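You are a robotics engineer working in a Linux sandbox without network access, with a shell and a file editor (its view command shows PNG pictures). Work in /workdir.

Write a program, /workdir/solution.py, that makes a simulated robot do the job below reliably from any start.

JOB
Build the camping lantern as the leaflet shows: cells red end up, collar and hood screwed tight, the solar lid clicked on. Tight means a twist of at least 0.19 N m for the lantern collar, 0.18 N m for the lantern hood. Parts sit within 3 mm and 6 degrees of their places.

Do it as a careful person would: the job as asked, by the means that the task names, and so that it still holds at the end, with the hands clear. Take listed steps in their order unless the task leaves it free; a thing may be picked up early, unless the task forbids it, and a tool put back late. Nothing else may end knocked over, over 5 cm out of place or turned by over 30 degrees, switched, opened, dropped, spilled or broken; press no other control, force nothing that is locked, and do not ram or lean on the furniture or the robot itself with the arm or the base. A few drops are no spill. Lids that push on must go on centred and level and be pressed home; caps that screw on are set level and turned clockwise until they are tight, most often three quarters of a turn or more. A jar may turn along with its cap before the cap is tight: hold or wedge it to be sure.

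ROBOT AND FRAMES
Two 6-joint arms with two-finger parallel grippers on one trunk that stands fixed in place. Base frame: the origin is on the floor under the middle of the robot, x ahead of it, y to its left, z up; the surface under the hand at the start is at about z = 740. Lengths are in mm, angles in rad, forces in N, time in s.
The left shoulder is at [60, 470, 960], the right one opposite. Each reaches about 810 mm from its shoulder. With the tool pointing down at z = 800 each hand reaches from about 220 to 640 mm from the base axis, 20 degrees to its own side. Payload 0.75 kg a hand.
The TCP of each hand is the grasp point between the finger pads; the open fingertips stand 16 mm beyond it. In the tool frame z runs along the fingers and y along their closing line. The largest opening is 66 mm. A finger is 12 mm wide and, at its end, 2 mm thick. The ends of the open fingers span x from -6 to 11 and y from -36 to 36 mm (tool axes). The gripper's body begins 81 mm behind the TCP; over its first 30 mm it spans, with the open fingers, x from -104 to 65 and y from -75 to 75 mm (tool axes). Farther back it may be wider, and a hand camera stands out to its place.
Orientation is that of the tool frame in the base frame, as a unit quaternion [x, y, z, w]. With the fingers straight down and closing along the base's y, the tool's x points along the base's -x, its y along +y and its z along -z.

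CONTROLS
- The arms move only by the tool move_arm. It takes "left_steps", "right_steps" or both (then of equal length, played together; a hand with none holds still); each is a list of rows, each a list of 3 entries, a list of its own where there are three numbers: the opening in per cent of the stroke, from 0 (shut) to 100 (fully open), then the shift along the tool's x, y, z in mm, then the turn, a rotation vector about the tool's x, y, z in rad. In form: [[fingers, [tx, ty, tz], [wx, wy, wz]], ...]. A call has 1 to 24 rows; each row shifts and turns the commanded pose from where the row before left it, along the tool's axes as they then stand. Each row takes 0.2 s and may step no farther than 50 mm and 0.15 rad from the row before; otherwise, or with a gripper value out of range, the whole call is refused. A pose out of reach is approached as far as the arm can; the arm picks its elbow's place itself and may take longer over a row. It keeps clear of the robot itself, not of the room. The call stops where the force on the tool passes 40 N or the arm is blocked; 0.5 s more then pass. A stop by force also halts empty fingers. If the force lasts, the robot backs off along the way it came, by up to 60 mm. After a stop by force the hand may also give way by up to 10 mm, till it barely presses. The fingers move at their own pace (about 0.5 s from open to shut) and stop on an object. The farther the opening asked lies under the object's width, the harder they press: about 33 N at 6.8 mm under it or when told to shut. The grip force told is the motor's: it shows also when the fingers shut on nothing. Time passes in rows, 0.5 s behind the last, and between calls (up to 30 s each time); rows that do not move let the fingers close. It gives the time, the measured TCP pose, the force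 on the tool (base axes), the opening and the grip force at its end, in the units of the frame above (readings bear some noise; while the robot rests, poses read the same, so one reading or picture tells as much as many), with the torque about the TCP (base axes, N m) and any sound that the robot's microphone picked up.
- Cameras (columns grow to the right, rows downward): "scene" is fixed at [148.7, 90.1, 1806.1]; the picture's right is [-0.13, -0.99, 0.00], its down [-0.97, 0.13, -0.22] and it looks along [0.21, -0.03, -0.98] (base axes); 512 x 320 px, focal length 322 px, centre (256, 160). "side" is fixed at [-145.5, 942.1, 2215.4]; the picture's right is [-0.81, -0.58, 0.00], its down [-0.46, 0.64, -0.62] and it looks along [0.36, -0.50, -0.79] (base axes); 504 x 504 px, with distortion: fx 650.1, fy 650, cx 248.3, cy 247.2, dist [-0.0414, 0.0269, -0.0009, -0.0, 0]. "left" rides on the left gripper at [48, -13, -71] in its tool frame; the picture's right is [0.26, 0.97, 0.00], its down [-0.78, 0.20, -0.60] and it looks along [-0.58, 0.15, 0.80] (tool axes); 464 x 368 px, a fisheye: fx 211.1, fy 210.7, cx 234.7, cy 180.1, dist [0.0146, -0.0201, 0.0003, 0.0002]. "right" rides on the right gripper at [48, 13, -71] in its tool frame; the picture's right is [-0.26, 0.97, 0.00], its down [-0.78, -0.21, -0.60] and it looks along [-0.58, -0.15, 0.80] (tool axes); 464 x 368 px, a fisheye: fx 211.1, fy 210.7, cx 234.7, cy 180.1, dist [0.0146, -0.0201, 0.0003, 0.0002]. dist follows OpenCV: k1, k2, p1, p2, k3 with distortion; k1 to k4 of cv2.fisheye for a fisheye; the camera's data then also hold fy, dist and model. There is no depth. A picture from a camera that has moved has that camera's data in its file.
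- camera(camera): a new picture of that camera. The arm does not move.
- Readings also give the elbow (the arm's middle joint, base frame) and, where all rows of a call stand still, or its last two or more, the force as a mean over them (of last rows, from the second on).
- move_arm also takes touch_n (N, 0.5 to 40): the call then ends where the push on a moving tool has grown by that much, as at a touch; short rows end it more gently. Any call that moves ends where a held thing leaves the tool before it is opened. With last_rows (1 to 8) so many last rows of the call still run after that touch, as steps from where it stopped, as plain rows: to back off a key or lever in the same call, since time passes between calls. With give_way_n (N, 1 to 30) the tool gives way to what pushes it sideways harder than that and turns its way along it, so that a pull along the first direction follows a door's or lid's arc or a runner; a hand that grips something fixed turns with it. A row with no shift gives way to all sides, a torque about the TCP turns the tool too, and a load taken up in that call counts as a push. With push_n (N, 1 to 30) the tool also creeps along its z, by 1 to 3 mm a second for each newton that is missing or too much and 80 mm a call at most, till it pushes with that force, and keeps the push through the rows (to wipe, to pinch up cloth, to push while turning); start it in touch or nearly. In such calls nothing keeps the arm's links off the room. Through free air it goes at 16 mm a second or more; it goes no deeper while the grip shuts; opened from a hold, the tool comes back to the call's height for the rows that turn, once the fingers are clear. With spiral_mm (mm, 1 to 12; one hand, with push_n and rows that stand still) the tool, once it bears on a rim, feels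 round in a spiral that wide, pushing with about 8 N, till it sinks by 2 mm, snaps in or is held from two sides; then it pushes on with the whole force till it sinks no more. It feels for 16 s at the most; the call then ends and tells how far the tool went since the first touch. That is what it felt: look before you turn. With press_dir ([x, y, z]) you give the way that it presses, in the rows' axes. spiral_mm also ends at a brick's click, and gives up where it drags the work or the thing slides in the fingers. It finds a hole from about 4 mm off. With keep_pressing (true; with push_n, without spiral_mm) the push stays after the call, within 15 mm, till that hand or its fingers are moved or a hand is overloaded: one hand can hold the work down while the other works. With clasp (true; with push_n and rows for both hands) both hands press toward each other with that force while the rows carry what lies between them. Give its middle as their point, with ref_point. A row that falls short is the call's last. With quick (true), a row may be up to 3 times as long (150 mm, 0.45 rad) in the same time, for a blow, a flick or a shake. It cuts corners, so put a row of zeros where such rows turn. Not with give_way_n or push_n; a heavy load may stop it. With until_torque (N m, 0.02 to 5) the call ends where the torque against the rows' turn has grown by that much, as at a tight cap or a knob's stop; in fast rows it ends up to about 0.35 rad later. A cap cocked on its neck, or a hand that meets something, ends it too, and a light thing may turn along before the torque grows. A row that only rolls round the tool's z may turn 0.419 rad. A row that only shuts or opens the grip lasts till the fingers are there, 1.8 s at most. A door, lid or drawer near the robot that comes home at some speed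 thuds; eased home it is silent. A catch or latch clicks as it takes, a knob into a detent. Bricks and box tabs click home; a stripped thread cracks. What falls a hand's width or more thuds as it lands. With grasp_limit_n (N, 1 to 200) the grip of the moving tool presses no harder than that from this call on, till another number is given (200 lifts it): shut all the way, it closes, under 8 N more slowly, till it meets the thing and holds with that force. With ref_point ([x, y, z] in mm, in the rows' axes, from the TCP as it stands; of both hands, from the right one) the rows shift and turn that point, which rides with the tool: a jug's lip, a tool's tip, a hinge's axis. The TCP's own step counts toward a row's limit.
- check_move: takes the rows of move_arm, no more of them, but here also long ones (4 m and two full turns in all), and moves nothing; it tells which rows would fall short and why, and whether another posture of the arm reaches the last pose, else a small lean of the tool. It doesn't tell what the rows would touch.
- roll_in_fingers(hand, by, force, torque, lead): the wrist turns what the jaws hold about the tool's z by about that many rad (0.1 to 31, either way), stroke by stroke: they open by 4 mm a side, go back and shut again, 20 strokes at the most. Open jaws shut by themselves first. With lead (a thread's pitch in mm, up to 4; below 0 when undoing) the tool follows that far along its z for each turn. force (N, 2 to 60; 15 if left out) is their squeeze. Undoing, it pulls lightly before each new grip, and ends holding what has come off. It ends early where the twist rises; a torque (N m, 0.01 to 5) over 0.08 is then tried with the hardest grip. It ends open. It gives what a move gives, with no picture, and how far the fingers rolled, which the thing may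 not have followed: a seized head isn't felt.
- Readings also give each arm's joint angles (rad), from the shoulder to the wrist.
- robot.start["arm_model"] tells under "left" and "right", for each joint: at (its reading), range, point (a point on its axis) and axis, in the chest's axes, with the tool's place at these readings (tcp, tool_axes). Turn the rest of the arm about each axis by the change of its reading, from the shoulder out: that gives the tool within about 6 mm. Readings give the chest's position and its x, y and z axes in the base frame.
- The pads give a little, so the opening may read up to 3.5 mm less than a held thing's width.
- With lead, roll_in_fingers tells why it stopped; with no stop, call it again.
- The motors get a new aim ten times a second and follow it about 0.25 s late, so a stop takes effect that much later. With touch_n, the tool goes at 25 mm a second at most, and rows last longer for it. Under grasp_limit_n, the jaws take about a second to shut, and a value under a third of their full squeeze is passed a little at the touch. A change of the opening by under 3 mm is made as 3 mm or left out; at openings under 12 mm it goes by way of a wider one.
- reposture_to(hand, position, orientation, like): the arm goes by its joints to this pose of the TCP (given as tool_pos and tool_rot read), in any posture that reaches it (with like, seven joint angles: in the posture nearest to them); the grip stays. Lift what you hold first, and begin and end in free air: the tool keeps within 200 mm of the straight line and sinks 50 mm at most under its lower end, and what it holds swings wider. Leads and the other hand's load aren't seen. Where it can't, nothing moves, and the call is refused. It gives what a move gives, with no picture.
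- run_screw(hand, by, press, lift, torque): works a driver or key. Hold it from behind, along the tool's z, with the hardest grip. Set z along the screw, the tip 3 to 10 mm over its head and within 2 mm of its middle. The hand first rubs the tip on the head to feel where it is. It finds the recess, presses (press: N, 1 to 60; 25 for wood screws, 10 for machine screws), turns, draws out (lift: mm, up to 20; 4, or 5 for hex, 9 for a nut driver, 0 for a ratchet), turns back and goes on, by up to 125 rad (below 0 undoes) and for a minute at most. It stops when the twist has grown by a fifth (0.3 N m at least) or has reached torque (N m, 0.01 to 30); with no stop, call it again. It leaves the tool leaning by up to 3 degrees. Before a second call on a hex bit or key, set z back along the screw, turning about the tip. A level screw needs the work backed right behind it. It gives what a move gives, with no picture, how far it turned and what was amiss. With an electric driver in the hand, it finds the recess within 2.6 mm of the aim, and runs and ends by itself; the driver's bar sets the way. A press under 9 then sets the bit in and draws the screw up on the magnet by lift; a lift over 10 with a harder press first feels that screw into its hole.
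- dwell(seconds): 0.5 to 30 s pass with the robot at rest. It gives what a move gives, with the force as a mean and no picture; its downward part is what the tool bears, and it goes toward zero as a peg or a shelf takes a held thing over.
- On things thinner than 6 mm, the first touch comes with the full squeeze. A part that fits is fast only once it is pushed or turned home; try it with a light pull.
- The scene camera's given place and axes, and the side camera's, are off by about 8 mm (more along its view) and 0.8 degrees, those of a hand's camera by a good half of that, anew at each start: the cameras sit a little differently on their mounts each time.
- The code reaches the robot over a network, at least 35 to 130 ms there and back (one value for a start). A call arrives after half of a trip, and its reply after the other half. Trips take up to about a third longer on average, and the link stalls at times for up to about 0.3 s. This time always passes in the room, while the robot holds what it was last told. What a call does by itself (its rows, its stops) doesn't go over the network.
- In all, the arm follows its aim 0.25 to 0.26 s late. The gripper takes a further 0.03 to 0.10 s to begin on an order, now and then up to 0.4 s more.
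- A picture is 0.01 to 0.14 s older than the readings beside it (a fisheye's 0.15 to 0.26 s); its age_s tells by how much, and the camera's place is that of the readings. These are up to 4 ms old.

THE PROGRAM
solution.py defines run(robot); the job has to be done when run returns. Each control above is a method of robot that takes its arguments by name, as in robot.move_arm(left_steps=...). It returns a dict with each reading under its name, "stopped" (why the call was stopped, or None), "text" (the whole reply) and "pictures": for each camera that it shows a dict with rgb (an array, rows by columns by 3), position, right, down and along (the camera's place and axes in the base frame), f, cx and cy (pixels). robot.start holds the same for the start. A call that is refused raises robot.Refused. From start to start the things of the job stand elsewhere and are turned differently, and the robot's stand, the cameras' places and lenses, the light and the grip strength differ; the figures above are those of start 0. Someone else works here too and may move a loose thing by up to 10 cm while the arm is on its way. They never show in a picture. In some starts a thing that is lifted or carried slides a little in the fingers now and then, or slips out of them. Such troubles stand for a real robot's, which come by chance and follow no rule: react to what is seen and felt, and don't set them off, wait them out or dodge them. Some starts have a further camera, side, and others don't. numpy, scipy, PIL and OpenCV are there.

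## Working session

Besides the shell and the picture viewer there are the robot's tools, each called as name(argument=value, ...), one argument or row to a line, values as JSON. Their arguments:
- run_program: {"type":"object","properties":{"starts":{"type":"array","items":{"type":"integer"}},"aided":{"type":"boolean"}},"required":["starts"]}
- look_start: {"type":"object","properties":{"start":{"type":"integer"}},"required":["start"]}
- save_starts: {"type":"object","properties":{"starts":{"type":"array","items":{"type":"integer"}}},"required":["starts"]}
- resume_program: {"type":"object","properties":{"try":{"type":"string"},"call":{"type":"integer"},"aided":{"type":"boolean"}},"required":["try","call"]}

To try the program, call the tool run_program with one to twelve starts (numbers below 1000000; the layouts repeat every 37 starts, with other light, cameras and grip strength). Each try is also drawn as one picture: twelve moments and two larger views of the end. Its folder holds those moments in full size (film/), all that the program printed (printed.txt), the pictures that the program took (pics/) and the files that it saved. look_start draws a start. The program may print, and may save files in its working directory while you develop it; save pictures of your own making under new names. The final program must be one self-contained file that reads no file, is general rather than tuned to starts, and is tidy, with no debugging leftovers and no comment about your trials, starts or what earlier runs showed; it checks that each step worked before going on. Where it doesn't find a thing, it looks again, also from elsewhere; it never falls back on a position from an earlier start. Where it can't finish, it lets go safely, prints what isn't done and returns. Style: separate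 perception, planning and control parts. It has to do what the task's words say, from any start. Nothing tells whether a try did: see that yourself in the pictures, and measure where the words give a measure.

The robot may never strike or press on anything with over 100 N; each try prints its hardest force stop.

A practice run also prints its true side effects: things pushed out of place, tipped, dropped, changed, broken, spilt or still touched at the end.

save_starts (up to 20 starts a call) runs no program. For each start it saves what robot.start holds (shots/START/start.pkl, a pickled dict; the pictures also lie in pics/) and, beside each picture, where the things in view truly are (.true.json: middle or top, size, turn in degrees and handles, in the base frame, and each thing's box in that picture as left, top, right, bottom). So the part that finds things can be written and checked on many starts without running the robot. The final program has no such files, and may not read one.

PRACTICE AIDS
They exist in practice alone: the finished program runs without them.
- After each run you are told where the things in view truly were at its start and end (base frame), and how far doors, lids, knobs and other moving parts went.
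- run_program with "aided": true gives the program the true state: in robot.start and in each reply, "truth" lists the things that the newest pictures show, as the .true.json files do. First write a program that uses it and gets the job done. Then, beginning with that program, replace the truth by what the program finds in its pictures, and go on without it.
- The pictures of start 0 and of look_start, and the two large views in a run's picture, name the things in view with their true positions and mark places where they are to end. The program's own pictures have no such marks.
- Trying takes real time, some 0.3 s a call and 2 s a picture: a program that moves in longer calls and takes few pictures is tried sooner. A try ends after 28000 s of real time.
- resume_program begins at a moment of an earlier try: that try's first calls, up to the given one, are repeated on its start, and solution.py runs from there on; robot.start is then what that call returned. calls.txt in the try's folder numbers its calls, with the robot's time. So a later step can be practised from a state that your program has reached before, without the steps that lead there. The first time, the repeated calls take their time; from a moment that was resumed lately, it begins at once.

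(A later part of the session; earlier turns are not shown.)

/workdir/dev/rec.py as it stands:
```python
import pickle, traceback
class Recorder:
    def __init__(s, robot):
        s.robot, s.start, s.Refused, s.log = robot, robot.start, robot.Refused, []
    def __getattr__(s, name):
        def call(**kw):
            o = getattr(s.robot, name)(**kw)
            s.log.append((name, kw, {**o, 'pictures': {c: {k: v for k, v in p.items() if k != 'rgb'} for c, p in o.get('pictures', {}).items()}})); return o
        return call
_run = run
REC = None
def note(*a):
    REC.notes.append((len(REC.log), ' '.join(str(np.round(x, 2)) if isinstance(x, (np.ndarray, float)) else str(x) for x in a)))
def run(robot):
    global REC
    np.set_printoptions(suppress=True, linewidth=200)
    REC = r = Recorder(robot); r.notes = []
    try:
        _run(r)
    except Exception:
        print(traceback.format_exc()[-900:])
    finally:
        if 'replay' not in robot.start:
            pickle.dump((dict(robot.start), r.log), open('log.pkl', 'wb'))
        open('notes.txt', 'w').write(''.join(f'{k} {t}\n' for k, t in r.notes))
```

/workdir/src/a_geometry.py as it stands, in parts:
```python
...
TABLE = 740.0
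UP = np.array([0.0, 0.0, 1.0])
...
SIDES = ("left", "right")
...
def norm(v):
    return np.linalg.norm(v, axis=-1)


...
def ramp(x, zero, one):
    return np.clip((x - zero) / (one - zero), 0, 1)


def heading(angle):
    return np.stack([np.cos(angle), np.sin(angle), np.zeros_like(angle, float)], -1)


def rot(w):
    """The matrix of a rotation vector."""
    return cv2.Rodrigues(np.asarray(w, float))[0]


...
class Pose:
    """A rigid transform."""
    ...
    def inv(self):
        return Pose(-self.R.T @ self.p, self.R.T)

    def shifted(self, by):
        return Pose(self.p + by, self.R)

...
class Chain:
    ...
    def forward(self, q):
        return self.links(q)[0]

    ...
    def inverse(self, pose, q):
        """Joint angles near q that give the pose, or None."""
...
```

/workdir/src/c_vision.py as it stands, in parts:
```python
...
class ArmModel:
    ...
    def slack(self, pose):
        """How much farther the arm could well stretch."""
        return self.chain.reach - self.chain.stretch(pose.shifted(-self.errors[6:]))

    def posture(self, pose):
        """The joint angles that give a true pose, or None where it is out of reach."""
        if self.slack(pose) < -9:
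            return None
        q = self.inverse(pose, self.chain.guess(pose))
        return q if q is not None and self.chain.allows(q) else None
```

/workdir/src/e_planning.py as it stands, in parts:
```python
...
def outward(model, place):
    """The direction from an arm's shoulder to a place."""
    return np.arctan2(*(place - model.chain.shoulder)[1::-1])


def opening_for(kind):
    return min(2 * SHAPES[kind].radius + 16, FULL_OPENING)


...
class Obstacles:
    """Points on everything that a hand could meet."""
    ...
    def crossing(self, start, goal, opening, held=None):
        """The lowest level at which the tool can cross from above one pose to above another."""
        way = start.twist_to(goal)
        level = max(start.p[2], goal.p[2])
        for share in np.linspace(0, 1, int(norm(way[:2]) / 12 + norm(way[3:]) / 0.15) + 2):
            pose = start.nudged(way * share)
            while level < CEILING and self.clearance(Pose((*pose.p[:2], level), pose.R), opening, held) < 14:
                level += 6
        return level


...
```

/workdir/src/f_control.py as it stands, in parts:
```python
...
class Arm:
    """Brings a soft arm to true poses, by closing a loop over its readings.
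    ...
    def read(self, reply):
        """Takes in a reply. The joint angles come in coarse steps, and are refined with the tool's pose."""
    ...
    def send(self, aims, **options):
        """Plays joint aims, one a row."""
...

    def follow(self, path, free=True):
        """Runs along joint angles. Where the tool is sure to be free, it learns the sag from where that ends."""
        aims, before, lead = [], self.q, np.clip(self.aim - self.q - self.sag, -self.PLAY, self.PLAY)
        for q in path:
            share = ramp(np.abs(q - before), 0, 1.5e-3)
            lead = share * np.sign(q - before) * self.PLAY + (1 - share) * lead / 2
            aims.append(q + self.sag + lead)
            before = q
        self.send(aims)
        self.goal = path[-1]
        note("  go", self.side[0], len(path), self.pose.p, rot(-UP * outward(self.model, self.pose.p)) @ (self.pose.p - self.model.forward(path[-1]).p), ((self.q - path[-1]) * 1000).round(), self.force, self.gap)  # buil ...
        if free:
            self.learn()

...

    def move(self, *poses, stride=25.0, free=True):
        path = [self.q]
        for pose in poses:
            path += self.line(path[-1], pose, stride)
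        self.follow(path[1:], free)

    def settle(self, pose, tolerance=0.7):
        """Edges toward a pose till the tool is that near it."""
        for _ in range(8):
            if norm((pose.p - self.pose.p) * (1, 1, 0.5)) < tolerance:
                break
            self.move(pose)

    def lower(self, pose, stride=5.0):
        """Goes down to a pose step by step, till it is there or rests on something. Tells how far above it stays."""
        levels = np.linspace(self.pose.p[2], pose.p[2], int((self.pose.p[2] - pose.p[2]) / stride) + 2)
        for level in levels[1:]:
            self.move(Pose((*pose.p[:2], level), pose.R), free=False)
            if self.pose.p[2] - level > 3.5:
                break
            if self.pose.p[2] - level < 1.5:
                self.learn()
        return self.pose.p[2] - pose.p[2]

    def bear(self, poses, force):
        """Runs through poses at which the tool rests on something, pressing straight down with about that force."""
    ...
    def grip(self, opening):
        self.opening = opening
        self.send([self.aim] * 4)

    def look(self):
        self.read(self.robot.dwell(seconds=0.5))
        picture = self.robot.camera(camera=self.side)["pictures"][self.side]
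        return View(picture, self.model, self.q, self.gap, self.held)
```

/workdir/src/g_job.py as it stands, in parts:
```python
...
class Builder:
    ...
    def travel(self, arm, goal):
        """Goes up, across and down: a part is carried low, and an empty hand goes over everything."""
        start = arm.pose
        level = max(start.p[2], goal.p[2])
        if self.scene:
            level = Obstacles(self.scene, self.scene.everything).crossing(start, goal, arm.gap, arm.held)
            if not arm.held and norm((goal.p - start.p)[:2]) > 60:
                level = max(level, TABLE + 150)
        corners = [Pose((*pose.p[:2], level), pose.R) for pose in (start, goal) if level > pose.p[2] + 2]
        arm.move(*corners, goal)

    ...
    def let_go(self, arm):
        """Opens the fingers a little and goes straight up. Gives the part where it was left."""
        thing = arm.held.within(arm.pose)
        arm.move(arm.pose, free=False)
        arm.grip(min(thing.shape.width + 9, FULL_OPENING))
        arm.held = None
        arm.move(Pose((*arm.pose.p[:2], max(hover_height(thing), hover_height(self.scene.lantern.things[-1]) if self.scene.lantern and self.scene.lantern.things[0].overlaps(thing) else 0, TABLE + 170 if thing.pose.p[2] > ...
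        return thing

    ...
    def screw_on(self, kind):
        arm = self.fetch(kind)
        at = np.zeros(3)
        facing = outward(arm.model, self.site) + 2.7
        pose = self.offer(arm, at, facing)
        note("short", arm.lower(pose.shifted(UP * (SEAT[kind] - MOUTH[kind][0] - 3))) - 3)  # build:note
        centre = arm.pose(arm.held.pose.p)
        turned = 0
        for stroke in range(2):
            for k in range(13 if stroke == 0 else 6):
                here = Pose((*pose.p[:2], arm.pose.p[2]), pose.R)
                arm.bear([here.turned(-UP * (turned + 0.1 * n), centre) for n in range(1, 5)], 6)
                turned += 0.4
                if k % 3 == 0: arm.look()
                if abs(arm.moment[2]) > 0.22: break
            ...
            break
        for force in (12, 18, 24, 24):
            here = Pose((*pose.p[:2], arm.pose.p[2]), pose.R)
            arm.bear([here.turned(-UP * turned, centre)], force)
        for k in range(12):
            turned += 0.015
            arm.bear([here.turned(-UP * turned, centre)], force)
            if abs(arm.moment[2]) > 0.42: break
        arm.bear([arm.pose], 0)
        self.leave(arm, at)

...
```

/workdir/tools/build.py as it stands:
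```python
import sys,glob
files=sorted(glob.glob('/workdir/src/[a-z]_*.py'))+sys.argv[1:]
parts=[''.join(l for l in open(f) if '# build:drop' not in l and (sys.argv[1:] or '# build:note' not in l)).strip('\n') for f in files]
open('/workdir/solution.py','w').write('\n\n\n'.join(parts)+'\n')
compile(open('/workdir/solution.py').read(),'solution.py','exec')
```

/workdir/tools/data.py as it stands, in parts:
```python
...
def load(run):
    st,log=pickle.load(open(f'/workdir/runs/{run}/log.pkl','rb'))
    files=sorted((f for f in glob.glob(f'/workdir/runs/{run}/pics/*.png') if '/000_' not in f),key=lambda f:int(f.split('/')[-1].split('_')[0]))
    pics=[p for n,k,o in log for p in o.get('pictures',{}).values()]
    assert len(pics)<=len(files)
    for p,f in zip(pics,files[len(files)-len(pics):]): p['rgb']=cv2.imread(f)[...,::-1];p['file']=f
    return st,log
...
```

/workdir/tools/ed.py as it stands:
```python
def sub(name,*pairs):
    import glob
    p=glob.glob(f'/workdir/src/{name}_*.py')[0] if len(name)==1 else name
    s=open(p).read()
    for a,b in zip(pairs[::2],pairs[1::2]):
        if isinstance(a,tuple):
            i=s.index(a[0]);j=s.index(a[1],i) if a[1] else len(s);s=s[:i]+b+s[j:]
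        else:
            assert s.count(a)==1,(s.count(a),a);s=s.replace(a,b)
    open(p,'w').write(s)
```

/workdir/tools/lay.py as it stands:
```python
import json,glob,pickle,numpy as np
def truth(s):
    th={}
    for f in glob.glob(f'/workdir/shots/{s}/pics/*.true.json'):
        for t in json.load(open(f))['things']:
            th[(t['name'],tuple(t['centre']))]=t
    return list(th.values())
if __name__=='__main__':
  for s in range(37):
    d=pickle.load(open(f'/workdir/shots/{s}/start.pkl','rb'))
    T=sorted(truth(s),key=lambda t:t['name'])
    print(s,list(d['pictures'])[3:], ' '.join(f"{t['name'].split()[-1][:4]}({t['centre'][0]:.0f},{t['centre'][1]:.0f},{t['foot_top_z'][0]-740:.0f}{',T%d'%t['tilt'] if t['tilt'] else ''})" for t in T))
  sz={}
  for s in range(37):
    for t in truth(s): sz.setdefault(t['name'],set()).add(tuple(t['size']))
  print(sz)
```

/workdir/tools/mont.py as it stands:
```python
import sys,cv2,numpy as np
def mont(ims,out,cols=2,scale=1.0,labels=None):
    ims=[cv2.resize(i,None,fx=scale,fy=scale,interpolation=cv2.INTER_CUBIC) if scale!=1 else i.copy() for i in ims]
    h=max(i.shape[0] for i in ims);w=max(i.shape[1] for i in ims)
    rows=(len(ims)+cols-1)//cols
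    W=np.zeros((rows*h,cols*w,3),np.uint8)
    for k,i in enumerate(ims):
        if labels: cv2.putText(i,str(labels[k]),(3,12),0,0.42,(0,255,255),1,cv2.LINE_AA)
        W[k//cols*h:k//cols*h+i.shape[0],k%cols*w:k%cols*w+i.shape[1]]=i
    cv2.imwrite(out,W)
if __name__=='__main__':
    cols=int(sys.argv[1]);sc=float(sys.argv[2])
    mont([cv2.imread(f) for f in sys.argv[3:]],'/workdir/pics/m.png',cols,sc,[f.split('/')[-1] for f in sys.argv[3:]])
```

```bash
cd /workdir && ls runs/008_start7 runs/008_start7/film; cat runs/008_start7/printed.txt | tail -40 | cut -c1-400; grep -v "  go" runs/008_start35/notes.txt | tail -12 | cut -c1-200; tail -12 runs/008_start35/notes.txt | cut -c1-200; ls runs/008_start7/pics | tail -40 | tr '\n' ' '
```

```text
runs/008_start7:
calls.txt
film
film.png
log.pkl
notes.txt
pics
printed.txt
solution.py

runs/008_start7/film:
00_0s.png
01_24s.png
02_48s.png
03_83s.png
04_108s.png
05_136s.png
06_186s.png
07_233s.png
08_290s.png
09_362s.png
10_447s.png
11_525s.png
lf.fetch(kind)
  File "solution.py", line 1403, in fetch
    return self.take(thing, grasp)
           ~~~~~~~~~^^^^^^^^^^^^^^
  File "solution.py", line 1325, in take
    arm = self.use(grasp.model)
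  File "solution.py", line 1263, in use
    self.travel(arm, standard_pose(arm, PARKED))
    ~~~~~~~~~~~^^^^^^^^^^^^^^^^^^^^^^^^^^^^^^^^^
  File "solution.py", line 1275, in travel
    arm.move(*corners, goal)
    ~~~~~~~~^^^^^^^^^^^^^^^^
  File "solution.py", line 1184, in move
    path += self.line(path[-1], pose, stride)
            ~~~~~~~~~^^^^^^^^^^^^^^^^^^^^^^^^
  File "solution.py", line 1170, in line
    last, start = self.posture(pose), self.model.forward(first).p
                  ~~~~~~~~~~~~^^^^^^
  File "solution.py", line 1165, in posture
    raise Setback(f"the {self.side} arm doesn't reach {pose.p.round()}")
<run_path>.Setback: the left arm doesn't reach [ 340.    1. 1020.]

174 TAKE cell left [309.51 237.59 741.11] -42.98 0.0 0.0
177 locate cell 0.9189189 0.92 [ 0.67 -0.31 -0.95]
189 gap cell 12.7
191 held 0.86 35 [ 1.81  0.5  40.89] [ 1.71  0.07 40.82] [ 0. -0. -1.]
195 inhand 0.78 40 [-0.39  0.18  0.68  0.08 -0.12  0.  ] [0.28 0.18 0.66 0.   0.01 0.05]
195 lantern 0.83 121 [-0.09  0.02  0.05  0.   -0.   -0.03] [304.27 -18.98 739.86]
216 PECK cell [0. 0.] [ 0.68 -0.31 -3.59]
220 short -0.37
226 lantern 0.59 251 [-0.52 -1.03 -0.33 -0.    0.    0.02] [303.74 -20.01 739.53]
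226 LEFT cell 0.39 [ 0.09 -0.24  4.61]
226 TAKE cell left [662.63 411.26 741.1 ] -5.58 12.0 1.26
230 locate cell 0.93421054 0.93 [-0.52  1.05 -0.58]
228   go l 28 [667.14 409.24 826.87] [ 2.73 -1.56  2.98] [ -3.   3. -15.  17.   5.  -3.] [1.1 0.3 0.5] 65.6
230 locate cell 0.93421054 0.93 [-0.52  1.05 -0.58]
231   go l 1 [665.86 409.34 812.37] [ 2.07 -2.56  0.55] [ -1.  10. -21.  17.  13.  -0.] [-0.5  1.4  1.4] 29.6
232   go l 1 [663.73 410.88 809.63] [-0.2  -1.24 -2.2 ] [-0.  5. -2.  8. -0. -0.] [ 6.6 -1.  -2.6] 29.6
233   go l 1 [663.11 412.32 810.93] [-0.96  0.13 -0.9 ] [  1.  -6.  15.  -4. -12.   1.] [ 8.3 -0.1 -1.6] 29.6
234   go l 1 [660.86 411.12 810.76] [-3.08 -1.28 -1.07] [ 1. -8. 18.  4. -5. -3.] [-5.7 -0.2 -0.2] 29.6
235   go l 1 [664.39 411.16 814.19] [ 0.43 -0.9   2.37] [ 1. -3. -3.  2.  4. -1.] [-7.1  0.7  1. ] 29.6
236   go l 1 [663.03 411.64 810.29] [-0.98 -0.55 -1.54] [ 1.  5. -5. -0.  9.  1.] [-7.1  0.4  0.6] 29.6
237   go l 1 [665.48 411.62 811.37] [ 1.46 -0.33 -0.46] [ 1.  5. -7. -0. -1.  2.] [ 6.9 -1.5 -1.6] 29.6
238   go l 1 [664.65 411.5  811.32] [ 0.65 -0.54 -0.51] [ 1.  4. -6.  0.  2. -9.] [ 3.2 -0.2 -1.8] 29.6
239   go l 1 [665.7  412.24 806.83] [1.62 0.3  2.39] [  1.   1. -10.  -4.   6.   4.] [-0.6  1.2  1.4] 29.6
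240   go l 1 [665.84 411.   801.12] [ 1.89 -0.92  3.55] [  1.   1. -13.   4.  10.   1.] [-1.3  0.   1.3] 29.6
258_left.json 258_left.png 262_left.json 262_left.png 272_left.json 272_left.png 277_left.json 277_left.png 308_left.json 308_left.png 311_left.json 311_left.png 324_left.json 324_left.png 328_left.json 328_left.png 350_left.json 350_left.png 355_left.json 355_left.png 361_left.json 361_left.png 366_left.json 366_left.png 371_left.json 371_left.png 389_left.json 389_left.png 395_left.json 395_left.png 421_left.json 421_left.png 424_left.json 424_left.png 437_left.json 437_left.png 441_left.json 441_left.png 475_left.json 475_left.png 
```

```bash
cd /workdir/tools && cat > aims.py <<'E'
from data import *
def aims(run,side):
    st,log=pickle.load(open(f'/workdir/runs/{run}/log.pkl','rb'))
    class R: start=st
    a=Arm(R,side);pose=a.chain.forward(a.aim);aim=a.aim.copy();out=[]
    for k,(n,kw,o) in enumerate(log):
        if n=='camera': continue
        rows=kw.get(side+'_steps',[])
        for r in rows:
            pose=pose@Pose(r[1],rot(r[2]));aim=a.chain.inverse(pose,aim)
        a.read(o);out.append((k+1,len(rows),aim.copy(),a.q.copy(),a.force,a.moment,o['time_s']))
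    return a,out
if __name__=='__main__':
    a,out=aims(sys.argv[1],sys.argv[2])
    for p,c in zip(out,out[1:]):
        if int(sys.argv[3])<=c[0]<=int(sys.argv[4]): print(c[0],c[1],'%.1f'%c[6],((c[2]-p[2])*1e3).round().astype(int),((c[3]-p[3])*1e3).round().astype(int),((c[2]-c[3])*1e3).round().astype(int))
E
python3 aims.py 008_start35 left 228 240; echo; python3 aims.py 008_start7 left 198 221
```

```text
228 4 311.0 [ -29  125   -1   -1 -125  -37] [ -32  132  -26   -4 -124  -43] [ 2 -7 17 -3 -6  1]
229 0 312.1 [0 0 0 0 0 0] [0 1 0 0 0 0] [ 2 -7 17 -3 -6  0]
231 1 313.0 [  3  12  23 -10 -32   4] [  0  20   9   0 -21   1] [  5 -15  31 -13 -17   4]
232 1 313.9 [  1 -31  11  -8  -6  -1] [  0  -5  20  -9 -13   0] [  5 -41  22 -12 -10   3]
233 1 314.7 [-1 -2  1 -4  1 -1] [  1 -10  16 -12 -12   1] [  3 -33   7  -4   2   0]
234 1 315.4 [ -6  29 -17   6   8  -8] [ 0 -2  4  8  7 -4] [ -3  -2 -14  -6   3  -3]
235 1 316.2 [-2  4 -9 -6  2 13] [  0   5 -21  -2   9   2] [ -4  -3  -2 -10  -4   8]
236 1 317.0 [ 0  1 12 -1 -4  0] [ 0  7 -2 -2  4  2] [ -5  -9  11  -9 -12   5]
237 1 317.9 [ -1 -28   2   1  -4 -10] [ 0  0 -2  0 -9  1] [ -5 -37  16  -8  -7  -5]
238 1 318.6 [ 1 -2  3  1  2 -3] [  0  -1   1   0   3 -11] [ -5 -39  18  -8  -8   2]
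239 1 319.5 [ -1  35   8   0 -18  16] [  0   8   1  -4 -12  13] [ -5 -12  25  -3 -14   6]
240 1 320.3 [  0  10   4   2 -14 -12] [  0  10   1   8 -10  -3] [ -5 -12  29  -9 -18  -3]

199 1 280.5 [-13 -28  36   5 -46   6] [ -4   0  17   4 -41  -1] [ -9 -38  19  20 -10  -8]
200 1 281.3 [ 7 -6  5  3 -4  6] [ -1 -12  17   0 -15   4] [ -1 -31   7  23   1  -6]
201 1 282.2 [  5  15 -13   3   6 -12] [  0   0  -1   8  10 -13] [  4 -16  -5  17  -3  -5]
202 1 283.0 [ 1  7 -3 -6 -3 17] [ 0  0 -4 -2 -3  7] [ 5 -9 -4 13 -3  5]
203 1 283.8 [ 1 10 13 -1 -9  1] [  0   6   0  -3 -13   2] [ 6 -5  9 15  1  5]
204 1 284.6 [ 1  5  5  4 -7 -1] [  1   0  11   0 -12   0] [ 6  0  2 19  6  4]
205 1 285.3 [ 0  8 -9  1 -6  0] [ 0 13  0  0  2  0] [ 6 -5 -6 19 -1  4]
206 1 286.1 [  0   4  13   0 -11   0] [  1   0   2   0 -17   0] [ 6 -1  4 19  5  4]
207 1 286.9 [-1  1 -1  0  0 -1] [-1  2 -1  0 -1  0] [ 5 -1  4 19  5  3]
208 1 287.7 [1 1 2 0 1 1] [ 0  8  1  0 15  0] [ 6 -8  6 19 -8  4]
209 1 288.4 [  0 -29  -1   0  -8   0] [  1  -3   0   2 -11   0] [  6 -34   5  17  -5   4]
210 1 289.3 [-3 -1  0 -4 -1  0] [ 0 -7  0 -4 -8  6] [  3 -29   5  17   1  -2]
211 1 290.1 [  0  28   1   5   5 -12] [ 0  9 -1  0 15 -3] [  3 -10   7  22  -8 -12]
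212 1 290.9 [  0 -28   2   1  -6  -2] [  0  -7   2   3 -14  -6] [  3 -31   7  20   0  -8]
213 1 291.7 [ 0 27 -2 -4  5 13] [ 0  1  1 -3  9  6] [ 2 -5  4 18 -4 -1]
214 1 292.5 [  0  -1  -6   5  -3 -14] [ 0  1 -1  1 -1 -2] [  2  -7   0  22  -6 -12]
215 1 293.2 [-1  5 10  0 -6  1] [ 0  7  0  0 -6 -1] [  1  -9   9  21  -6 -10]
216 1 294.0 [ 0 -6  3  0 -6  4] [ 0  0 -1  0 -7  0] [  1 -15  13  21  -5  -6]
217 1 294.8 [ 0 11  4 -1 -5  2] [ 0  4  4  1 -4  0] [ 1 -8 13 19 -6 -3]
218 1 295.6 [ 3  8  1 -3 -8  4] [ 0  7  0  0 -7  0] [ 3 -8 13 15 -7  1]
219 1 296.4 [  0   7   4  -1 -10   1] [ 0  6  0  0 -8  0] [  4  -7  17  15 -10   2]
220 1 297.2 [ 1  7  3  0 -9  0] [ 0  6  2  0 -9  0] [  5  -7  17  14 -10   2]
221 1 297.9 [ 0  7  2  0 -9  0] [ 0  5  4  0 -9  0] [ 5 -5 16 14 -9  2]
```

```bash
cd /workdir && awk '$1>=196 && $1<=221' runs/008_start7/notes.txt | cut -c1-150; awk '$1>=245 && $1<=268' runs/008_start7/notes.txt | cut -c1-150
```

```text
196   go l 15 [333.32  10.93 842.93] [-4.3   0.32 -8.89] [  3.  13.   6. -10.   5.  -1.] [-3.3  5.  -0.3] 12.5
198 inhand 0.82 40 [ 0.08 -0.42  0.3   0.19  0.46 -0.03] [0.24 0.15 0.58 0.   0.01 0.05]
198 lantern 0.81 103 [-0.26  0.28  0.18 -0.    0.   -0.01] [339.49  -3.62 739.98]
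199   go l 1 [336.68   8.18 838.27] [ 0.34  1.43 -2.87] [ -1.  11. -11.  -6.   8.  -1.] [ 2.8 -5.4 -1.5] 12.5
200   go l 1 [336.83   9.09 839.6 ] [-0.36  2.03 -1.54] [-2. -1.  7. -5. -7.  3.] [ 3.4 -5.6 -0.3] 12.5
201   go l 1 [334.59   9.71 840.  ] [-2.05  0.42 -1.13] [ -2.  -1.   6.   3.   2. -10.] [-2.5  4.2 -1.1] 12.5
202   go l 1 [335.85   8.32 841.19] [-0.21  0.78  0.05] [-2. -1.  1.  1. -0. -3.] [-1.9  3.2  0. ] 12.5
203   go l 1 [337.08   6.99 838.04] [1.56 1.16 0.75] [-2. -0. -2. -1. -4. -1.] [ 0.2 -0.1  0.8] 12.5
204   go l 1 [336.18   7.76 834.6 ] [0.44 0.78 1.2 ] [-1. -5.  5. -1. -7. -1.] [ 0.8 -0.9  1.3] 12.5
205   go l 1 [335.09   9.39 827.6 ] [-1.52  0.68 -1.91] [-1.  3.  1. -1.  4. -1.] [-3.1  5.   0. ] 12.5
206   go l 1 [336.14   6.89 827.18] [1.16 0.3  1.57] [-0. -3.  0. -1. -4. -0.] [ 0.7 -1.9  0.9] 12.5
207   go l 1 [336.51   6.9  826.33] [1.35 0.63 1.72] [-1. -2. -1. -1. -3. -1.] [1.2 0.4 0.8] 12.5
208   go l 1 [334.19  10.61 821.55] [-3.03  0.53 -3.07] [-1.  6. -1. -0. 12. -1.] [-2.6  4.9 -0.7] 12.5
209   go l 1 [334.68   7.94 823.26] [-0.48 -0.41 -1.36] [ 0.  3. -1.  2.  1. -1.] [ 1.9 -2.  -3.1] 12.5
210   go l 1 [336.74   6.13 827.19] [2.12 0.43 2.58] [-0. -4. -1. -2. -6.  6.] [ 1.6 -2.7 -1.9] 12.5
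211   go l 1 [334.74   9.45 822.57] [-1.75  0.42 -2.05] [-0.  5. -2. -2.  8.  3.] [-3.3  4.7  0.6] 12.5
212   go l 1 [335.84   6.29 825.89] [ 1.53 -0.26  1.27] [-0. -2. -0.  1. -6. -3.] [ 2.  -5.2 -1. ] 12.5
213   go l 1 [335.3    8.54 824.94] [-0.68  0.43  0.32] [-0. -1.  1. -2.  3.  3.] [-1.6  2.6 -0.5] 12.5
214   go l 1 [335.16   7.94 824.7 ] [-0.24 -0.    0.08] [ 0. -0. -0. -1.  2.  1.] [-2.9  3.4  0.3] 12.5
215   go l 1 [335.22   7.75 821.1 ] [-0.05 -0.04 -1.24] [ 0.  3. -2. -0.  1. -0.] [-1.3  2.   0.6] 12.5
216   go l 1 [335.99   6.33 821.15] [ 1.56 -0.11  1.18] [ 0.  0. -5.  0. -1. -0.] [ 1.6 -2.1  1. ] 12.5
217   go l 1 [335.31   7.18 817.78] [ 0.49 -0.26  0.16] [-0.  1. -2.  1.  1. -1.] [-1.   1.4  0.9] 12.5
217 PECK cell [0. 0.] [-0.   -0.62 -4.83]
218   go l 1 [335.23   6.91 814.  ] [ 0.19 -0.2   0.52] [-0. -0. -1.  2.  1. -1.] [ 0.5 -0.1  1.1] 12.5
219   go l 1 [335.74   6.52 810.74] [0.78 0.03 1.55] [-1. -1. -4.  1.  3. -1.] [-0.5 -0.5  1.1] 12.5
220   go l 1 [335.76   6.33 806.73] [ 0.96 -0.05  1.83] [-1. -1. -5.  2.  3. -1.] [-0.7  0.   1.8] 12.5
221   go l 1 [335.7    6.31 803.23] [ 0.94 -0.11  2.62] [-0. -3. -3.  2.  3. -1.] [ 0.9 -1.7 -0.3] 12.5
221 short 2.62
245   go l 1 [329.95 -13.18 835.48] [-0.88  1.93 -4.98] [-1. 14. -9. -7.  9.  2.] [ 3.8 -6.8 -1.7] 12.5
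246   go l 1 [329.55 -13.25 835.96] [-1.02  1.54 -4.5 ] [-1. 11. -6. -4.  6. -1.] [ 2.8 -5.  -1.1] 12.5
247   go l 1 [329.54 -13.96 839.3 ] [-0.4   1.2  -1.17] [-1.  3. -1. -2.  2. -6.] [ 2.7 -4.8 -1.4] 12.5
248   go l 1 [329.59 -15.18 841.18] [0.69 0.64 0.72] [-0. -3.  3. -3. -6.  5.] [ 3.3 -7.  -0.8] 12.5
249   go l 1 [329.06 -15.43 840.76] [0.65 0.06 0.3 ] [-0. -4.  6. -0. -9.  2.] [ 0.5 -1.4 -0.2] 12.5
250   go l 1 [329.01 -15.02 839.39] [0.27 0.22 2.55] [-0. -6.  2. -1. -1. -0.] [-1.1  2.4  0.1] 12.5
251   go l 1 [328.5  -14.59 834.37] [-0.36 -0.02  1.44] [ 0. -6.  7. -0. -4. -4.] [ 0.9 -0.1 -0.1] 12.5
252   go l 1 [328.2  -13.66 828.2 ] [-1.32  0.17 -0.82] [-0.  2. -0. -1.  6.  0.] [-3.5  5.9 -0.2] 12.5
253   go l 1 [328.57 -14.14 824.86] [-0.72  0.26 -0.24] [ 0. -1.  2. -1.  1.  0.] [-1.5  3.1  0. ] 12.5
254   go l 1 [328.59 -14.17 823.74] [-0.68  0.26 -0.36] [-0.  0.  1. -1.  2.  2.] [-3.2  4.7  0.4] 12.5
255   go l 1 [329.21 -16.9  823.96] [ 2.   -0.52 -0.14] [  0.   0.   0.   2. -10.  -7.] [ 1.9 -3.5 -0.4] 12.5
256   go l 1 [327.8  -13.19 823.83] [-1.92  0.05 -0.27] [ 0.  1. -0. -0. 10.  3.] [-0.1  3.  -0.7] 12.5
257   go l 1 [328.99 -15.38 824.04] [ 0.57  0.02 -0.06] [-0.  0. -0.  0. -3. -2.] [ 2.7 -4.1 -0.4] 12.5
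258   go l 1 [328.35 -14.07 824.1 ] [-0.88  0.1  -0.  ] [-0.  0. -0. -0.  5. -0.] [ 0.2  0.  -0.4] 12.5
259   go l 1 [328.36 -14.08 824.27] [-0.87  0.1   0.17] [-0. -0. -0. -0.  5. -0.] [-0.5  1.6 -0.2] 12.5
260   go l 1 [328.35 -14.15 824.36] [-0.82  0.06  0.26] [-0. -0. -0. -0.  5.  0.] [-1.2  1.9 -0.6] 12.5
261   go l 1 [328.72 -14.78 824.51] [-0.09  0.07  0.41] [-0. -0. -1. -0.  2. -0.] [-0.5  1.4 -0.3] 12.5
262   go l 1 [329.51 -15.58 822.33] [0.99 0.38 0.29] [-1.  0. -1.  0. -3. -0.] [-1.6  1.8  0.4] 12.5
263   go l 1 [329.3  -15.4  819.92] [0.74 0.29 0.35] [-0.  1. -3. -1.  0.  0.] [-0.7  1.1  0.6] 12.5
264   go l 1 [329.37 -16.2  819.02] [ 1.48 -0.04  1.92] [ 0. -2. -4. -1. -1.  0.] [-0.7 -1.2  2.8] 12.5
264 PECK cell [0. 0.] [ 0.84 -1.52 -3.08]
265   go l 1 [328.27 -15.98 814.47] [-0.73 -0.86  0.19] [ 1. -4.  6.  2. -3.  0.] [-3.2  5.3  0.2] 12.5
266   go l 1 [329.14 -15.74 809.38] [-0.52  0.02 -0.18] [ 0.  1. -2. -2.  5.  2.] [-3.4  5.3  1.1] 12.5
267   go l 1 [329.46 -17.11 805.13] [ 0.84 -0.36  0.3 ] [ 0.  2. -6.  2.  3. -3.] [-0.9  0.7  1.1] 12.5
268   go l 1 [329.97 -17.67 800.92] [ 1.57 -0.19  0.82] [-0.  2. -7.  2.  1.  3.] [-0.3  0.2  1.2] 12.5
268 short 0.82
```

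```bash
cd /workdir/tools && cat > t.py <<'E'
from aims import *
for run in ['008_start7','008_start13','008_start35']:
  for side in SIDES:
    a,out=aims(run,side);rows=[]
    for p,c in zip(out,out[1:]):
        P,C=a.chain.forward(p[3]),a.chain.forward(c[3])
        if c[1]==1 and C.p[2]<P.p[2]-3: rows.append((norm((C.p-a.chain.shoulder)[:2]),c[4][2]))
    rows=np.array(rows).reshape(-1,2)
    for lo in range(200,700,100):
        r=rows[(rows[:,0]>lo)&(rows[:,0]<lo+100)]
        if len(r): print(run,side,lo,len(r),r[:,1].mean().round(1),r[:,1].std().round(1),r[:,1].max())
E
python3 t.py
```

```text
008_start7 left 200 5 1.2 0.4 1.7
008_start7 left 300 5 1.2 0.3 1.6
008_start7 left 400 16 1.3 0.4 1.9
008_start7 left 500 53 0.7 0.8 2.2
008_start35 left 300 5 1.6 0.4 2.0
008_start35 left 500 27 0.9 0.6 1.8
008_start35 left 600 4 1.2 0.3 1.4
```

```bash
cd /workdir/tools && cat > t.py <<'E'
from ed import sub
sub('e','level = max(start.p[2], goal.p[2])','level = min(start.p[2], goal.p[2])')
sub('f',
('    def follow(self','    def posture'),'''    def follow(self, path):
        """Runs along joint angles, and learns the sag from where that ends, unless the tool rests on something."""
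        aims, before, lead = [], self.q, np.clip(self.aim - self.q - self.sag, -self.PLAY, self.PLAY)
        for q in path:
            share = ramp(np.abs(q - before), 0, 1.5e-3)
            lead = share * np.sign(q - before) * self.PLAY + (1 - share) * lead / 2
            aims.append(q + self.sag + lead)
            before = q
        self.send(aims)
        note("  go", self.side[0], len(path), self.pose.p, rot(-UP * outward(self.model, self.pose.p)) @ (self.pose.p - self.model.forward(path[-1]).p), ((self.q - path[-1]) * 1000).round(), self.force, self.gap)  # build:note
        if self.force[2] < 3:
            self.sag += 0.4 * (path[-1] - self.q)

''',
'def move(self, *poses, stride=25.0, free=True)','def move(self, *poses, stride=25.0)',
'self.follow(path[1:], free)','self.follow(path[1:])',
('            self.move(Pose((*pose.p[:2], level), pose.R), free=False)','        return self.pose.p[2] - pose.p[2]'),
'''            self.move(Pose((*pose.p[:2], level), pose.R))
            if self.pose.p[2] - level > (1.5 if self.force[2] > 4 else 9):
                break
''')
sub('g',
('        start = arm.pose\n','    def look'),'''        start, level = arm.pose, TABLE + 150
        if self.scene:
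            lowest = Obstacles(self.scene, self.scene.everything).crossing(start, goal, arm.gap, arm.held)
            level = lowest if arm.held or norm((goal.p - start.p)[:2]) < 60 else max(lowest, level)
        corners = [within_reach(arm.model, Pose((*pose.p[:2], level), pose.R)) for pose in (start, goal) if level > pose.p[2] + 2]
        arm.move(*corners, goal)

''',
'''        arm.move(arm.pose, free=False)
        arm.grip(min(''','''        arm.bear([arm.pose], 0)
        arm.grip(min(''',
('        centre = arm.pose(arm.held.pose.p)','        arm.bear([arm.pose], 0)\n        self.leave'),'''        high = 0
        for stroke in range(5):
            centre, turned = arm.pose(arm.held.pose.p), 0
            pose = Pose(centre - pose.R @ arm.held.pose.p, pose.R)
            while turned < 5 and high < 2:
                here = Pose((*pose.p[:2], arm.pose.p[2]), pose.R)
                arm.bear([here.turned(-UP * (turned + 0.13 * n), centre) for n in range(1, 5)], 5)
                turned += 0.52
                high += abs(arm.moment[2]) > 0.17
            if high >= 2 and turned < 4.8 or stroke == 4: break
            arm.bear([arm.pose], 0)
            centre = arm.pose(arm.held.pose.p)
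            arm.grip(66)
            here = Pose(centre - pose.R @ arm.held.pose.p, pose.R)
            arm.move(here); arm.settle(here); arm.grip(0)
            arm.held.pose.p = arm.pose.inv()(centre) * (1, 0, 1)
            note("regrip", centre, arm.held.pose.p)
            arm.look()
        for force in (10, 15, 20, 25):
          here = Pose((*pose.p[:2], arm.pose.p[2]), pose.R)
          for k in range(6):
            arm.bear([here.turned(-UP * turned, centre)], force)
            turned += 0.015
            if abs(arm.moment[2]) > 0.55: break
''')
sub('e','def opening_for','''def within_reach(model, pose):
    """The pose, drawn toward the shoulder as far as need be."""
    return pose.shifted(heading(outward(model, pose.p)) * 1.3 * min(model.slack(pose), 0))


def opening_for''')
E
python3 t.py && cd .. && python3 tools/build.py dev/rec.py
```

```text
(no output)
```

run_program(
  starts=[7,13,35],
  aided=true,
)

```text
start 7: the program ran to its end; ended at 625 s after 519 calls; force stops 0; side effects: ln mirror is still touched; picture: runs/009_start7/film.png
truly, at the start (base frame, mm): lantern foot middle [377.0, 99.0, 760.0], turned 145.0 degrees; lantern cell middle [307.0, 411.0, 765.0], turned -78.0 degrees; lantern cell middle [383.0, 325.0, 769.0], turned -90.0 degrees; lantern cell middle [456.0, 226.0, 765.0], turned 169.0 degrees; lamp tower middle [569.0, 255.0, 760.0], turned 173.0 degrees; lantern globe middle [364.0, -147.0, 770.0], turned 58.0 degrees; mirror cone middle [431.0, -46.0, 749.0], turned 42.0 degrees; lantern collar middle [465.0, 368.0, 793.0], turned -76.0 degrees; lantern hood middle [503.0, 167.0, 749.0], turned 98.0 degrees; solar lid middle [526.0, 47.0, 745.0], turned -127.0 degrees; lantern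 leaflet middle [740.0, 194.0, 873.0], turned -89.0 degrees; orange plug middle [501.0, 646.0, 746.0], turned -90.0 degrees
truly, at the end (base frame, mm): lantern foot middle [337.0, 6.0, 760.0], turned 71.0 degrees; lantern cell middle [323.0, 10.0, 769.0], turned 95.0 degrees; lantern cell middle [347.0, 15.0, 769.0], turned 157.0 degrees; lantern cell middle [340.0, -8.0, 769.0], turned 123.0 degrees; lamp tower middle [337.0, 5.0, 827.0], turned -123.0 degrees; lantern globe middle [337.0, 6.0, 831.0], turned -29.0 degrees; mirror cone middle [371.0, -23.0, 902.0], turned -17.0 degrees; lantern collar middle [337.0, 6.0, 823.0], turned -36.0 degrees; lantern hood middle [503.0, 167.0, 749.0], turned 98.0 degrees; solar lid middle [526.0, 47.0, 745.0], turned -127.0 degrees; orange plug middle [501.0, 646.0, 746.0], turned -90.0 degrees; lantern leaflet middle [740.0, 194.0, 873.0], turned -89.0 degrees
truly, parts that move: torch box lid flap turns from 90 (shut) to 0 (open) degrees: -0 at the start, -0 to -0 on the way, -0 at the end; torch box lid turns from 90 (shut) to 0 (open) degrees: 0 at the start, 0 to 0 on the way, 0 at the end; torch box left lid wing turns from 90 (shut) to 0 (open) degrees: 0 at the start, 0 to 0 on the way, 0 at the end; torch box right lid wing turns from 90 (shut) to 0 (open) degrees: 0 at the start, 0 to 0 on the way, 0 at the end
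Traceback (most recent call last):
  File "solution.py", line 1553, in run
    _run(r)
    ~~~~^^^
  File "solution.py", line 1530, in run
    builder.slip_on(kind)
    ~~~~~~~~~~~~~~~^^^^^^
  File "solution.py", line 1471, in slip_on
    pose = self.offer(arm, at, outward(arm.model, self.site) + 100 * DEG * (1 if arm.side == "left" else -1))
  File "solution.py", line 1424, in offer
    raise Setback("the lantern isn't where it was")
<run_path>.Setback: the lantern isn't where it was

start 13: the program ran to its end; ended at 652 s after 523 calls; force stops 0; side effects: ln mirror is still touched; picture: runs/009_start13/film.png
truly, at the start (base frame, mm): lantern foot middle [474.0, 86.0, 760.0], turned -138.0 degrees; lantern cell middle [296.0, 70.0, 765.0], turned -129.0 degrees; lantern cell middle [355.0, -26.0, 765.0], turned -132.0 degrees; lantern cell middle [422.0, -135.0, 765.0], turned -51.0 degrees; lamp tower middle [505.0, -15.0, 760.0], turned 42.0 degrees; lantern globe middle [496.0, -145.0, 770.0], turned 64.0 degrees; mirror cone middle [481.0, -414.0, 749.0], turned 43.0 degrees; lantern collar middle [535.0, -253.0, 793.0], turned -134.0 degrees; lantern hood middle [297.0, -332.0, 749.0], turned 125.0 degrees; solar lid middle [325.0, -516.0, 745.0], turned 30.0 degrees; orange plug middle [501.0, 296.0, 746.0], turned -90.0 degrees; lantern leaflet middle [728.0, -276.0, 873.0], turned -88.0 degrees
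truly, at the end (base frame, mm): lantern foot middle [304.0, 9.0, 760.0], turned 149.0 degrees; lantern cell middle [318.0, 8.0, 769.0], turned 110.0 degrees; lantern cell middle [297.0, -3.0, 769.0], turned -68.0 degrees; lantern cell middle [298.0, 21.0, 769.0], turned -141.0 degrees; lamp tower middle [304.0, 9.0, 827.0], turned 173.0 degrees; lantern globe middle [304.0, 9.0, 831.0], turned -10.0 degrees; mirror cone middle [343.0, -19.0, 895.0], turned -1.0 degrees; lantern collar middle [304.0, 9.0, 823.0], turned -8.0 degrees; lantern hood middle [297.0, -332.0, 749.0], turned 125.0 degrees; solar lid middle [325.0, -516.0, 745.0], turned 30.0 degrees; orange plug middle [501.0, 296.0, 746.0], turned -90.0 degrees
Traceback (most recent call last):
  File "solution.py", line 1553, in run
    _run(r)
    ~~~~^^^
  File "solution.py", line 1530, in run
    builder.slip_on(kind)
    ~~~~~~~~~~~~~~~^^^^^^
  File "solution.py", line 1471, in slip_on
    pose = self.offer(arm, at, outward(arm.model, self.site) + 100 * DEG * (1 if arm.side == "left" else -1))
  File "solution.py", line 1424, in offer
    raise Setback("the lantern isn't where it was")
<run_path>.Setback: the lantern isn't where it was

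start 35: the program ran to its end; ended at 521 s after 425 calls; force stops 0; side effects: ln collar is still touched; picture: runs/009_start35/film.png
truly, at the start (base frame, mm): lantern foot middle [499.0, 167.0, 760.0], turned -27.0 degrees; lantern cell middle [664.0, 411.0, 765.0], turned -69.0 degrees; lantern cell middle [312.0, 238.0, 765.0], turned -170.0 degrees; lantern cell middle [473.0, 80.0, 765.0], turned -140.0 degrees; lamp tower middle [426.0, 100.0, 760.0], turned 117.0 degrees; lantern globe middle [544.0, 22.0, 770.0], turned 67.0 degrees; mirror cone middle [466.0, -73.0, 749.0], turned 83.0 degrees; lantern collar middle [335.0, 127.0, 793.0], turned -147.0 degrees; lantern hood middle [376.0, 22.0, 749.0], turned 171.0 degrees; solar lid middle [378.0, -79.0, 745.0], turned 37.0 degrees; orange plug middle [501.0, 646.0, 746.0], turned -90.0 degrees; lantern leaflet middle [713.0, 81.0, 873.0], turned -89.0 degrees
truly, at the end (base frame, mm): lantern foot middle [316.0, -9.0, 760.0], turned -116.0 degrees; lantern cell middle [305.0, -17.0, 769.0], turned 154.0 degrees; lantern cell middle [315.0, 4.0, 769.0], turned 143.0 degrees; lantern cell middle [329.0, -15.0, 769.0], turned 60.0 degrees; lamp tower middle [426.0, 100.0, 760.0], turned 117.0 degrees; lantern globe middle [544.0, 22.0, 770.0], turned 67.0 degrees; mirror cone middle [466.0, -73.0, 749.0], turned 83.0 degrees; lantern collar middle [317.0, -9.0, 823.0], turned -75.0 degrees; lantern hood middle [433.0, 17.0, 749.0], turned 175.0 degrees; solar lid middle [378.0, -79.0, 745.0], turned 37.0 degrees; green solar torch middle [340.0, -515.0, 764.0], turned -90.0 degrees; torch box lid flap middle [353.0, -637.0, 741.0], turned to -0.0 degrees (shut 90.0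, open 0.0); lantern leaflet middle [713.0, 81.0, 873.0], turned -89.0 degrees; torch box lid middle [353.0, -744.0, 741.0], turned to 0.0 degrees (shut 90.0, open 0.0); torch box left lid wing middle [227.0, -740.0, 741.0], turned to 0.0 degrees (shut 90.0, open 0.0)
truly, parts that move: torch box lid flap turns from 90 (shut) to 0 (open) degrees: -0 at the start, -0 to -0 on the way, -0 at the end; torch box left lid wing turns from 90 (shut) to 0 (open) degrees: 0 at the start, 0 to 0 on the way, 0 at the end; torch box lid turns from 90 (shut) to 0 (open) degrees: 0 at the start, 0 to 0 on the way, 0 at the end; torch box right lid wing turns from 90 (shut) to 0 (open) degrees: 0 at the start, 0 to 0 on the way, 0 at the end
Traceback (most recent call last):
  File "solution.py", line 1553, in run
    _run(r)
    ~~~~^^^
  File "solution.py", line 1528, in run
    builder.screw_on("collar")
    ~~~~~~~~~~~~~~~~^^^^^^^^^^
  File "solution.py", line 1505, in screw_on
    arm.bear([arm.pose], 0)
    ~~~~~~~~^^^^^^^^^^^^^^^
  File "solution.py", line 1211, in bear
    self.send(aims)
    ~~~~~~~~~^^^^^^
  File "solution.py", line 1144, in send
    reply = self.robot.move_arm(**{f"{self.side}_steps": rows}, **options)
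  File "solution.py", line 1541, in call
    o = getattr(s.robot, name)(**kw)
Refused: row 1 steps farther than a row can; nothing moved
```

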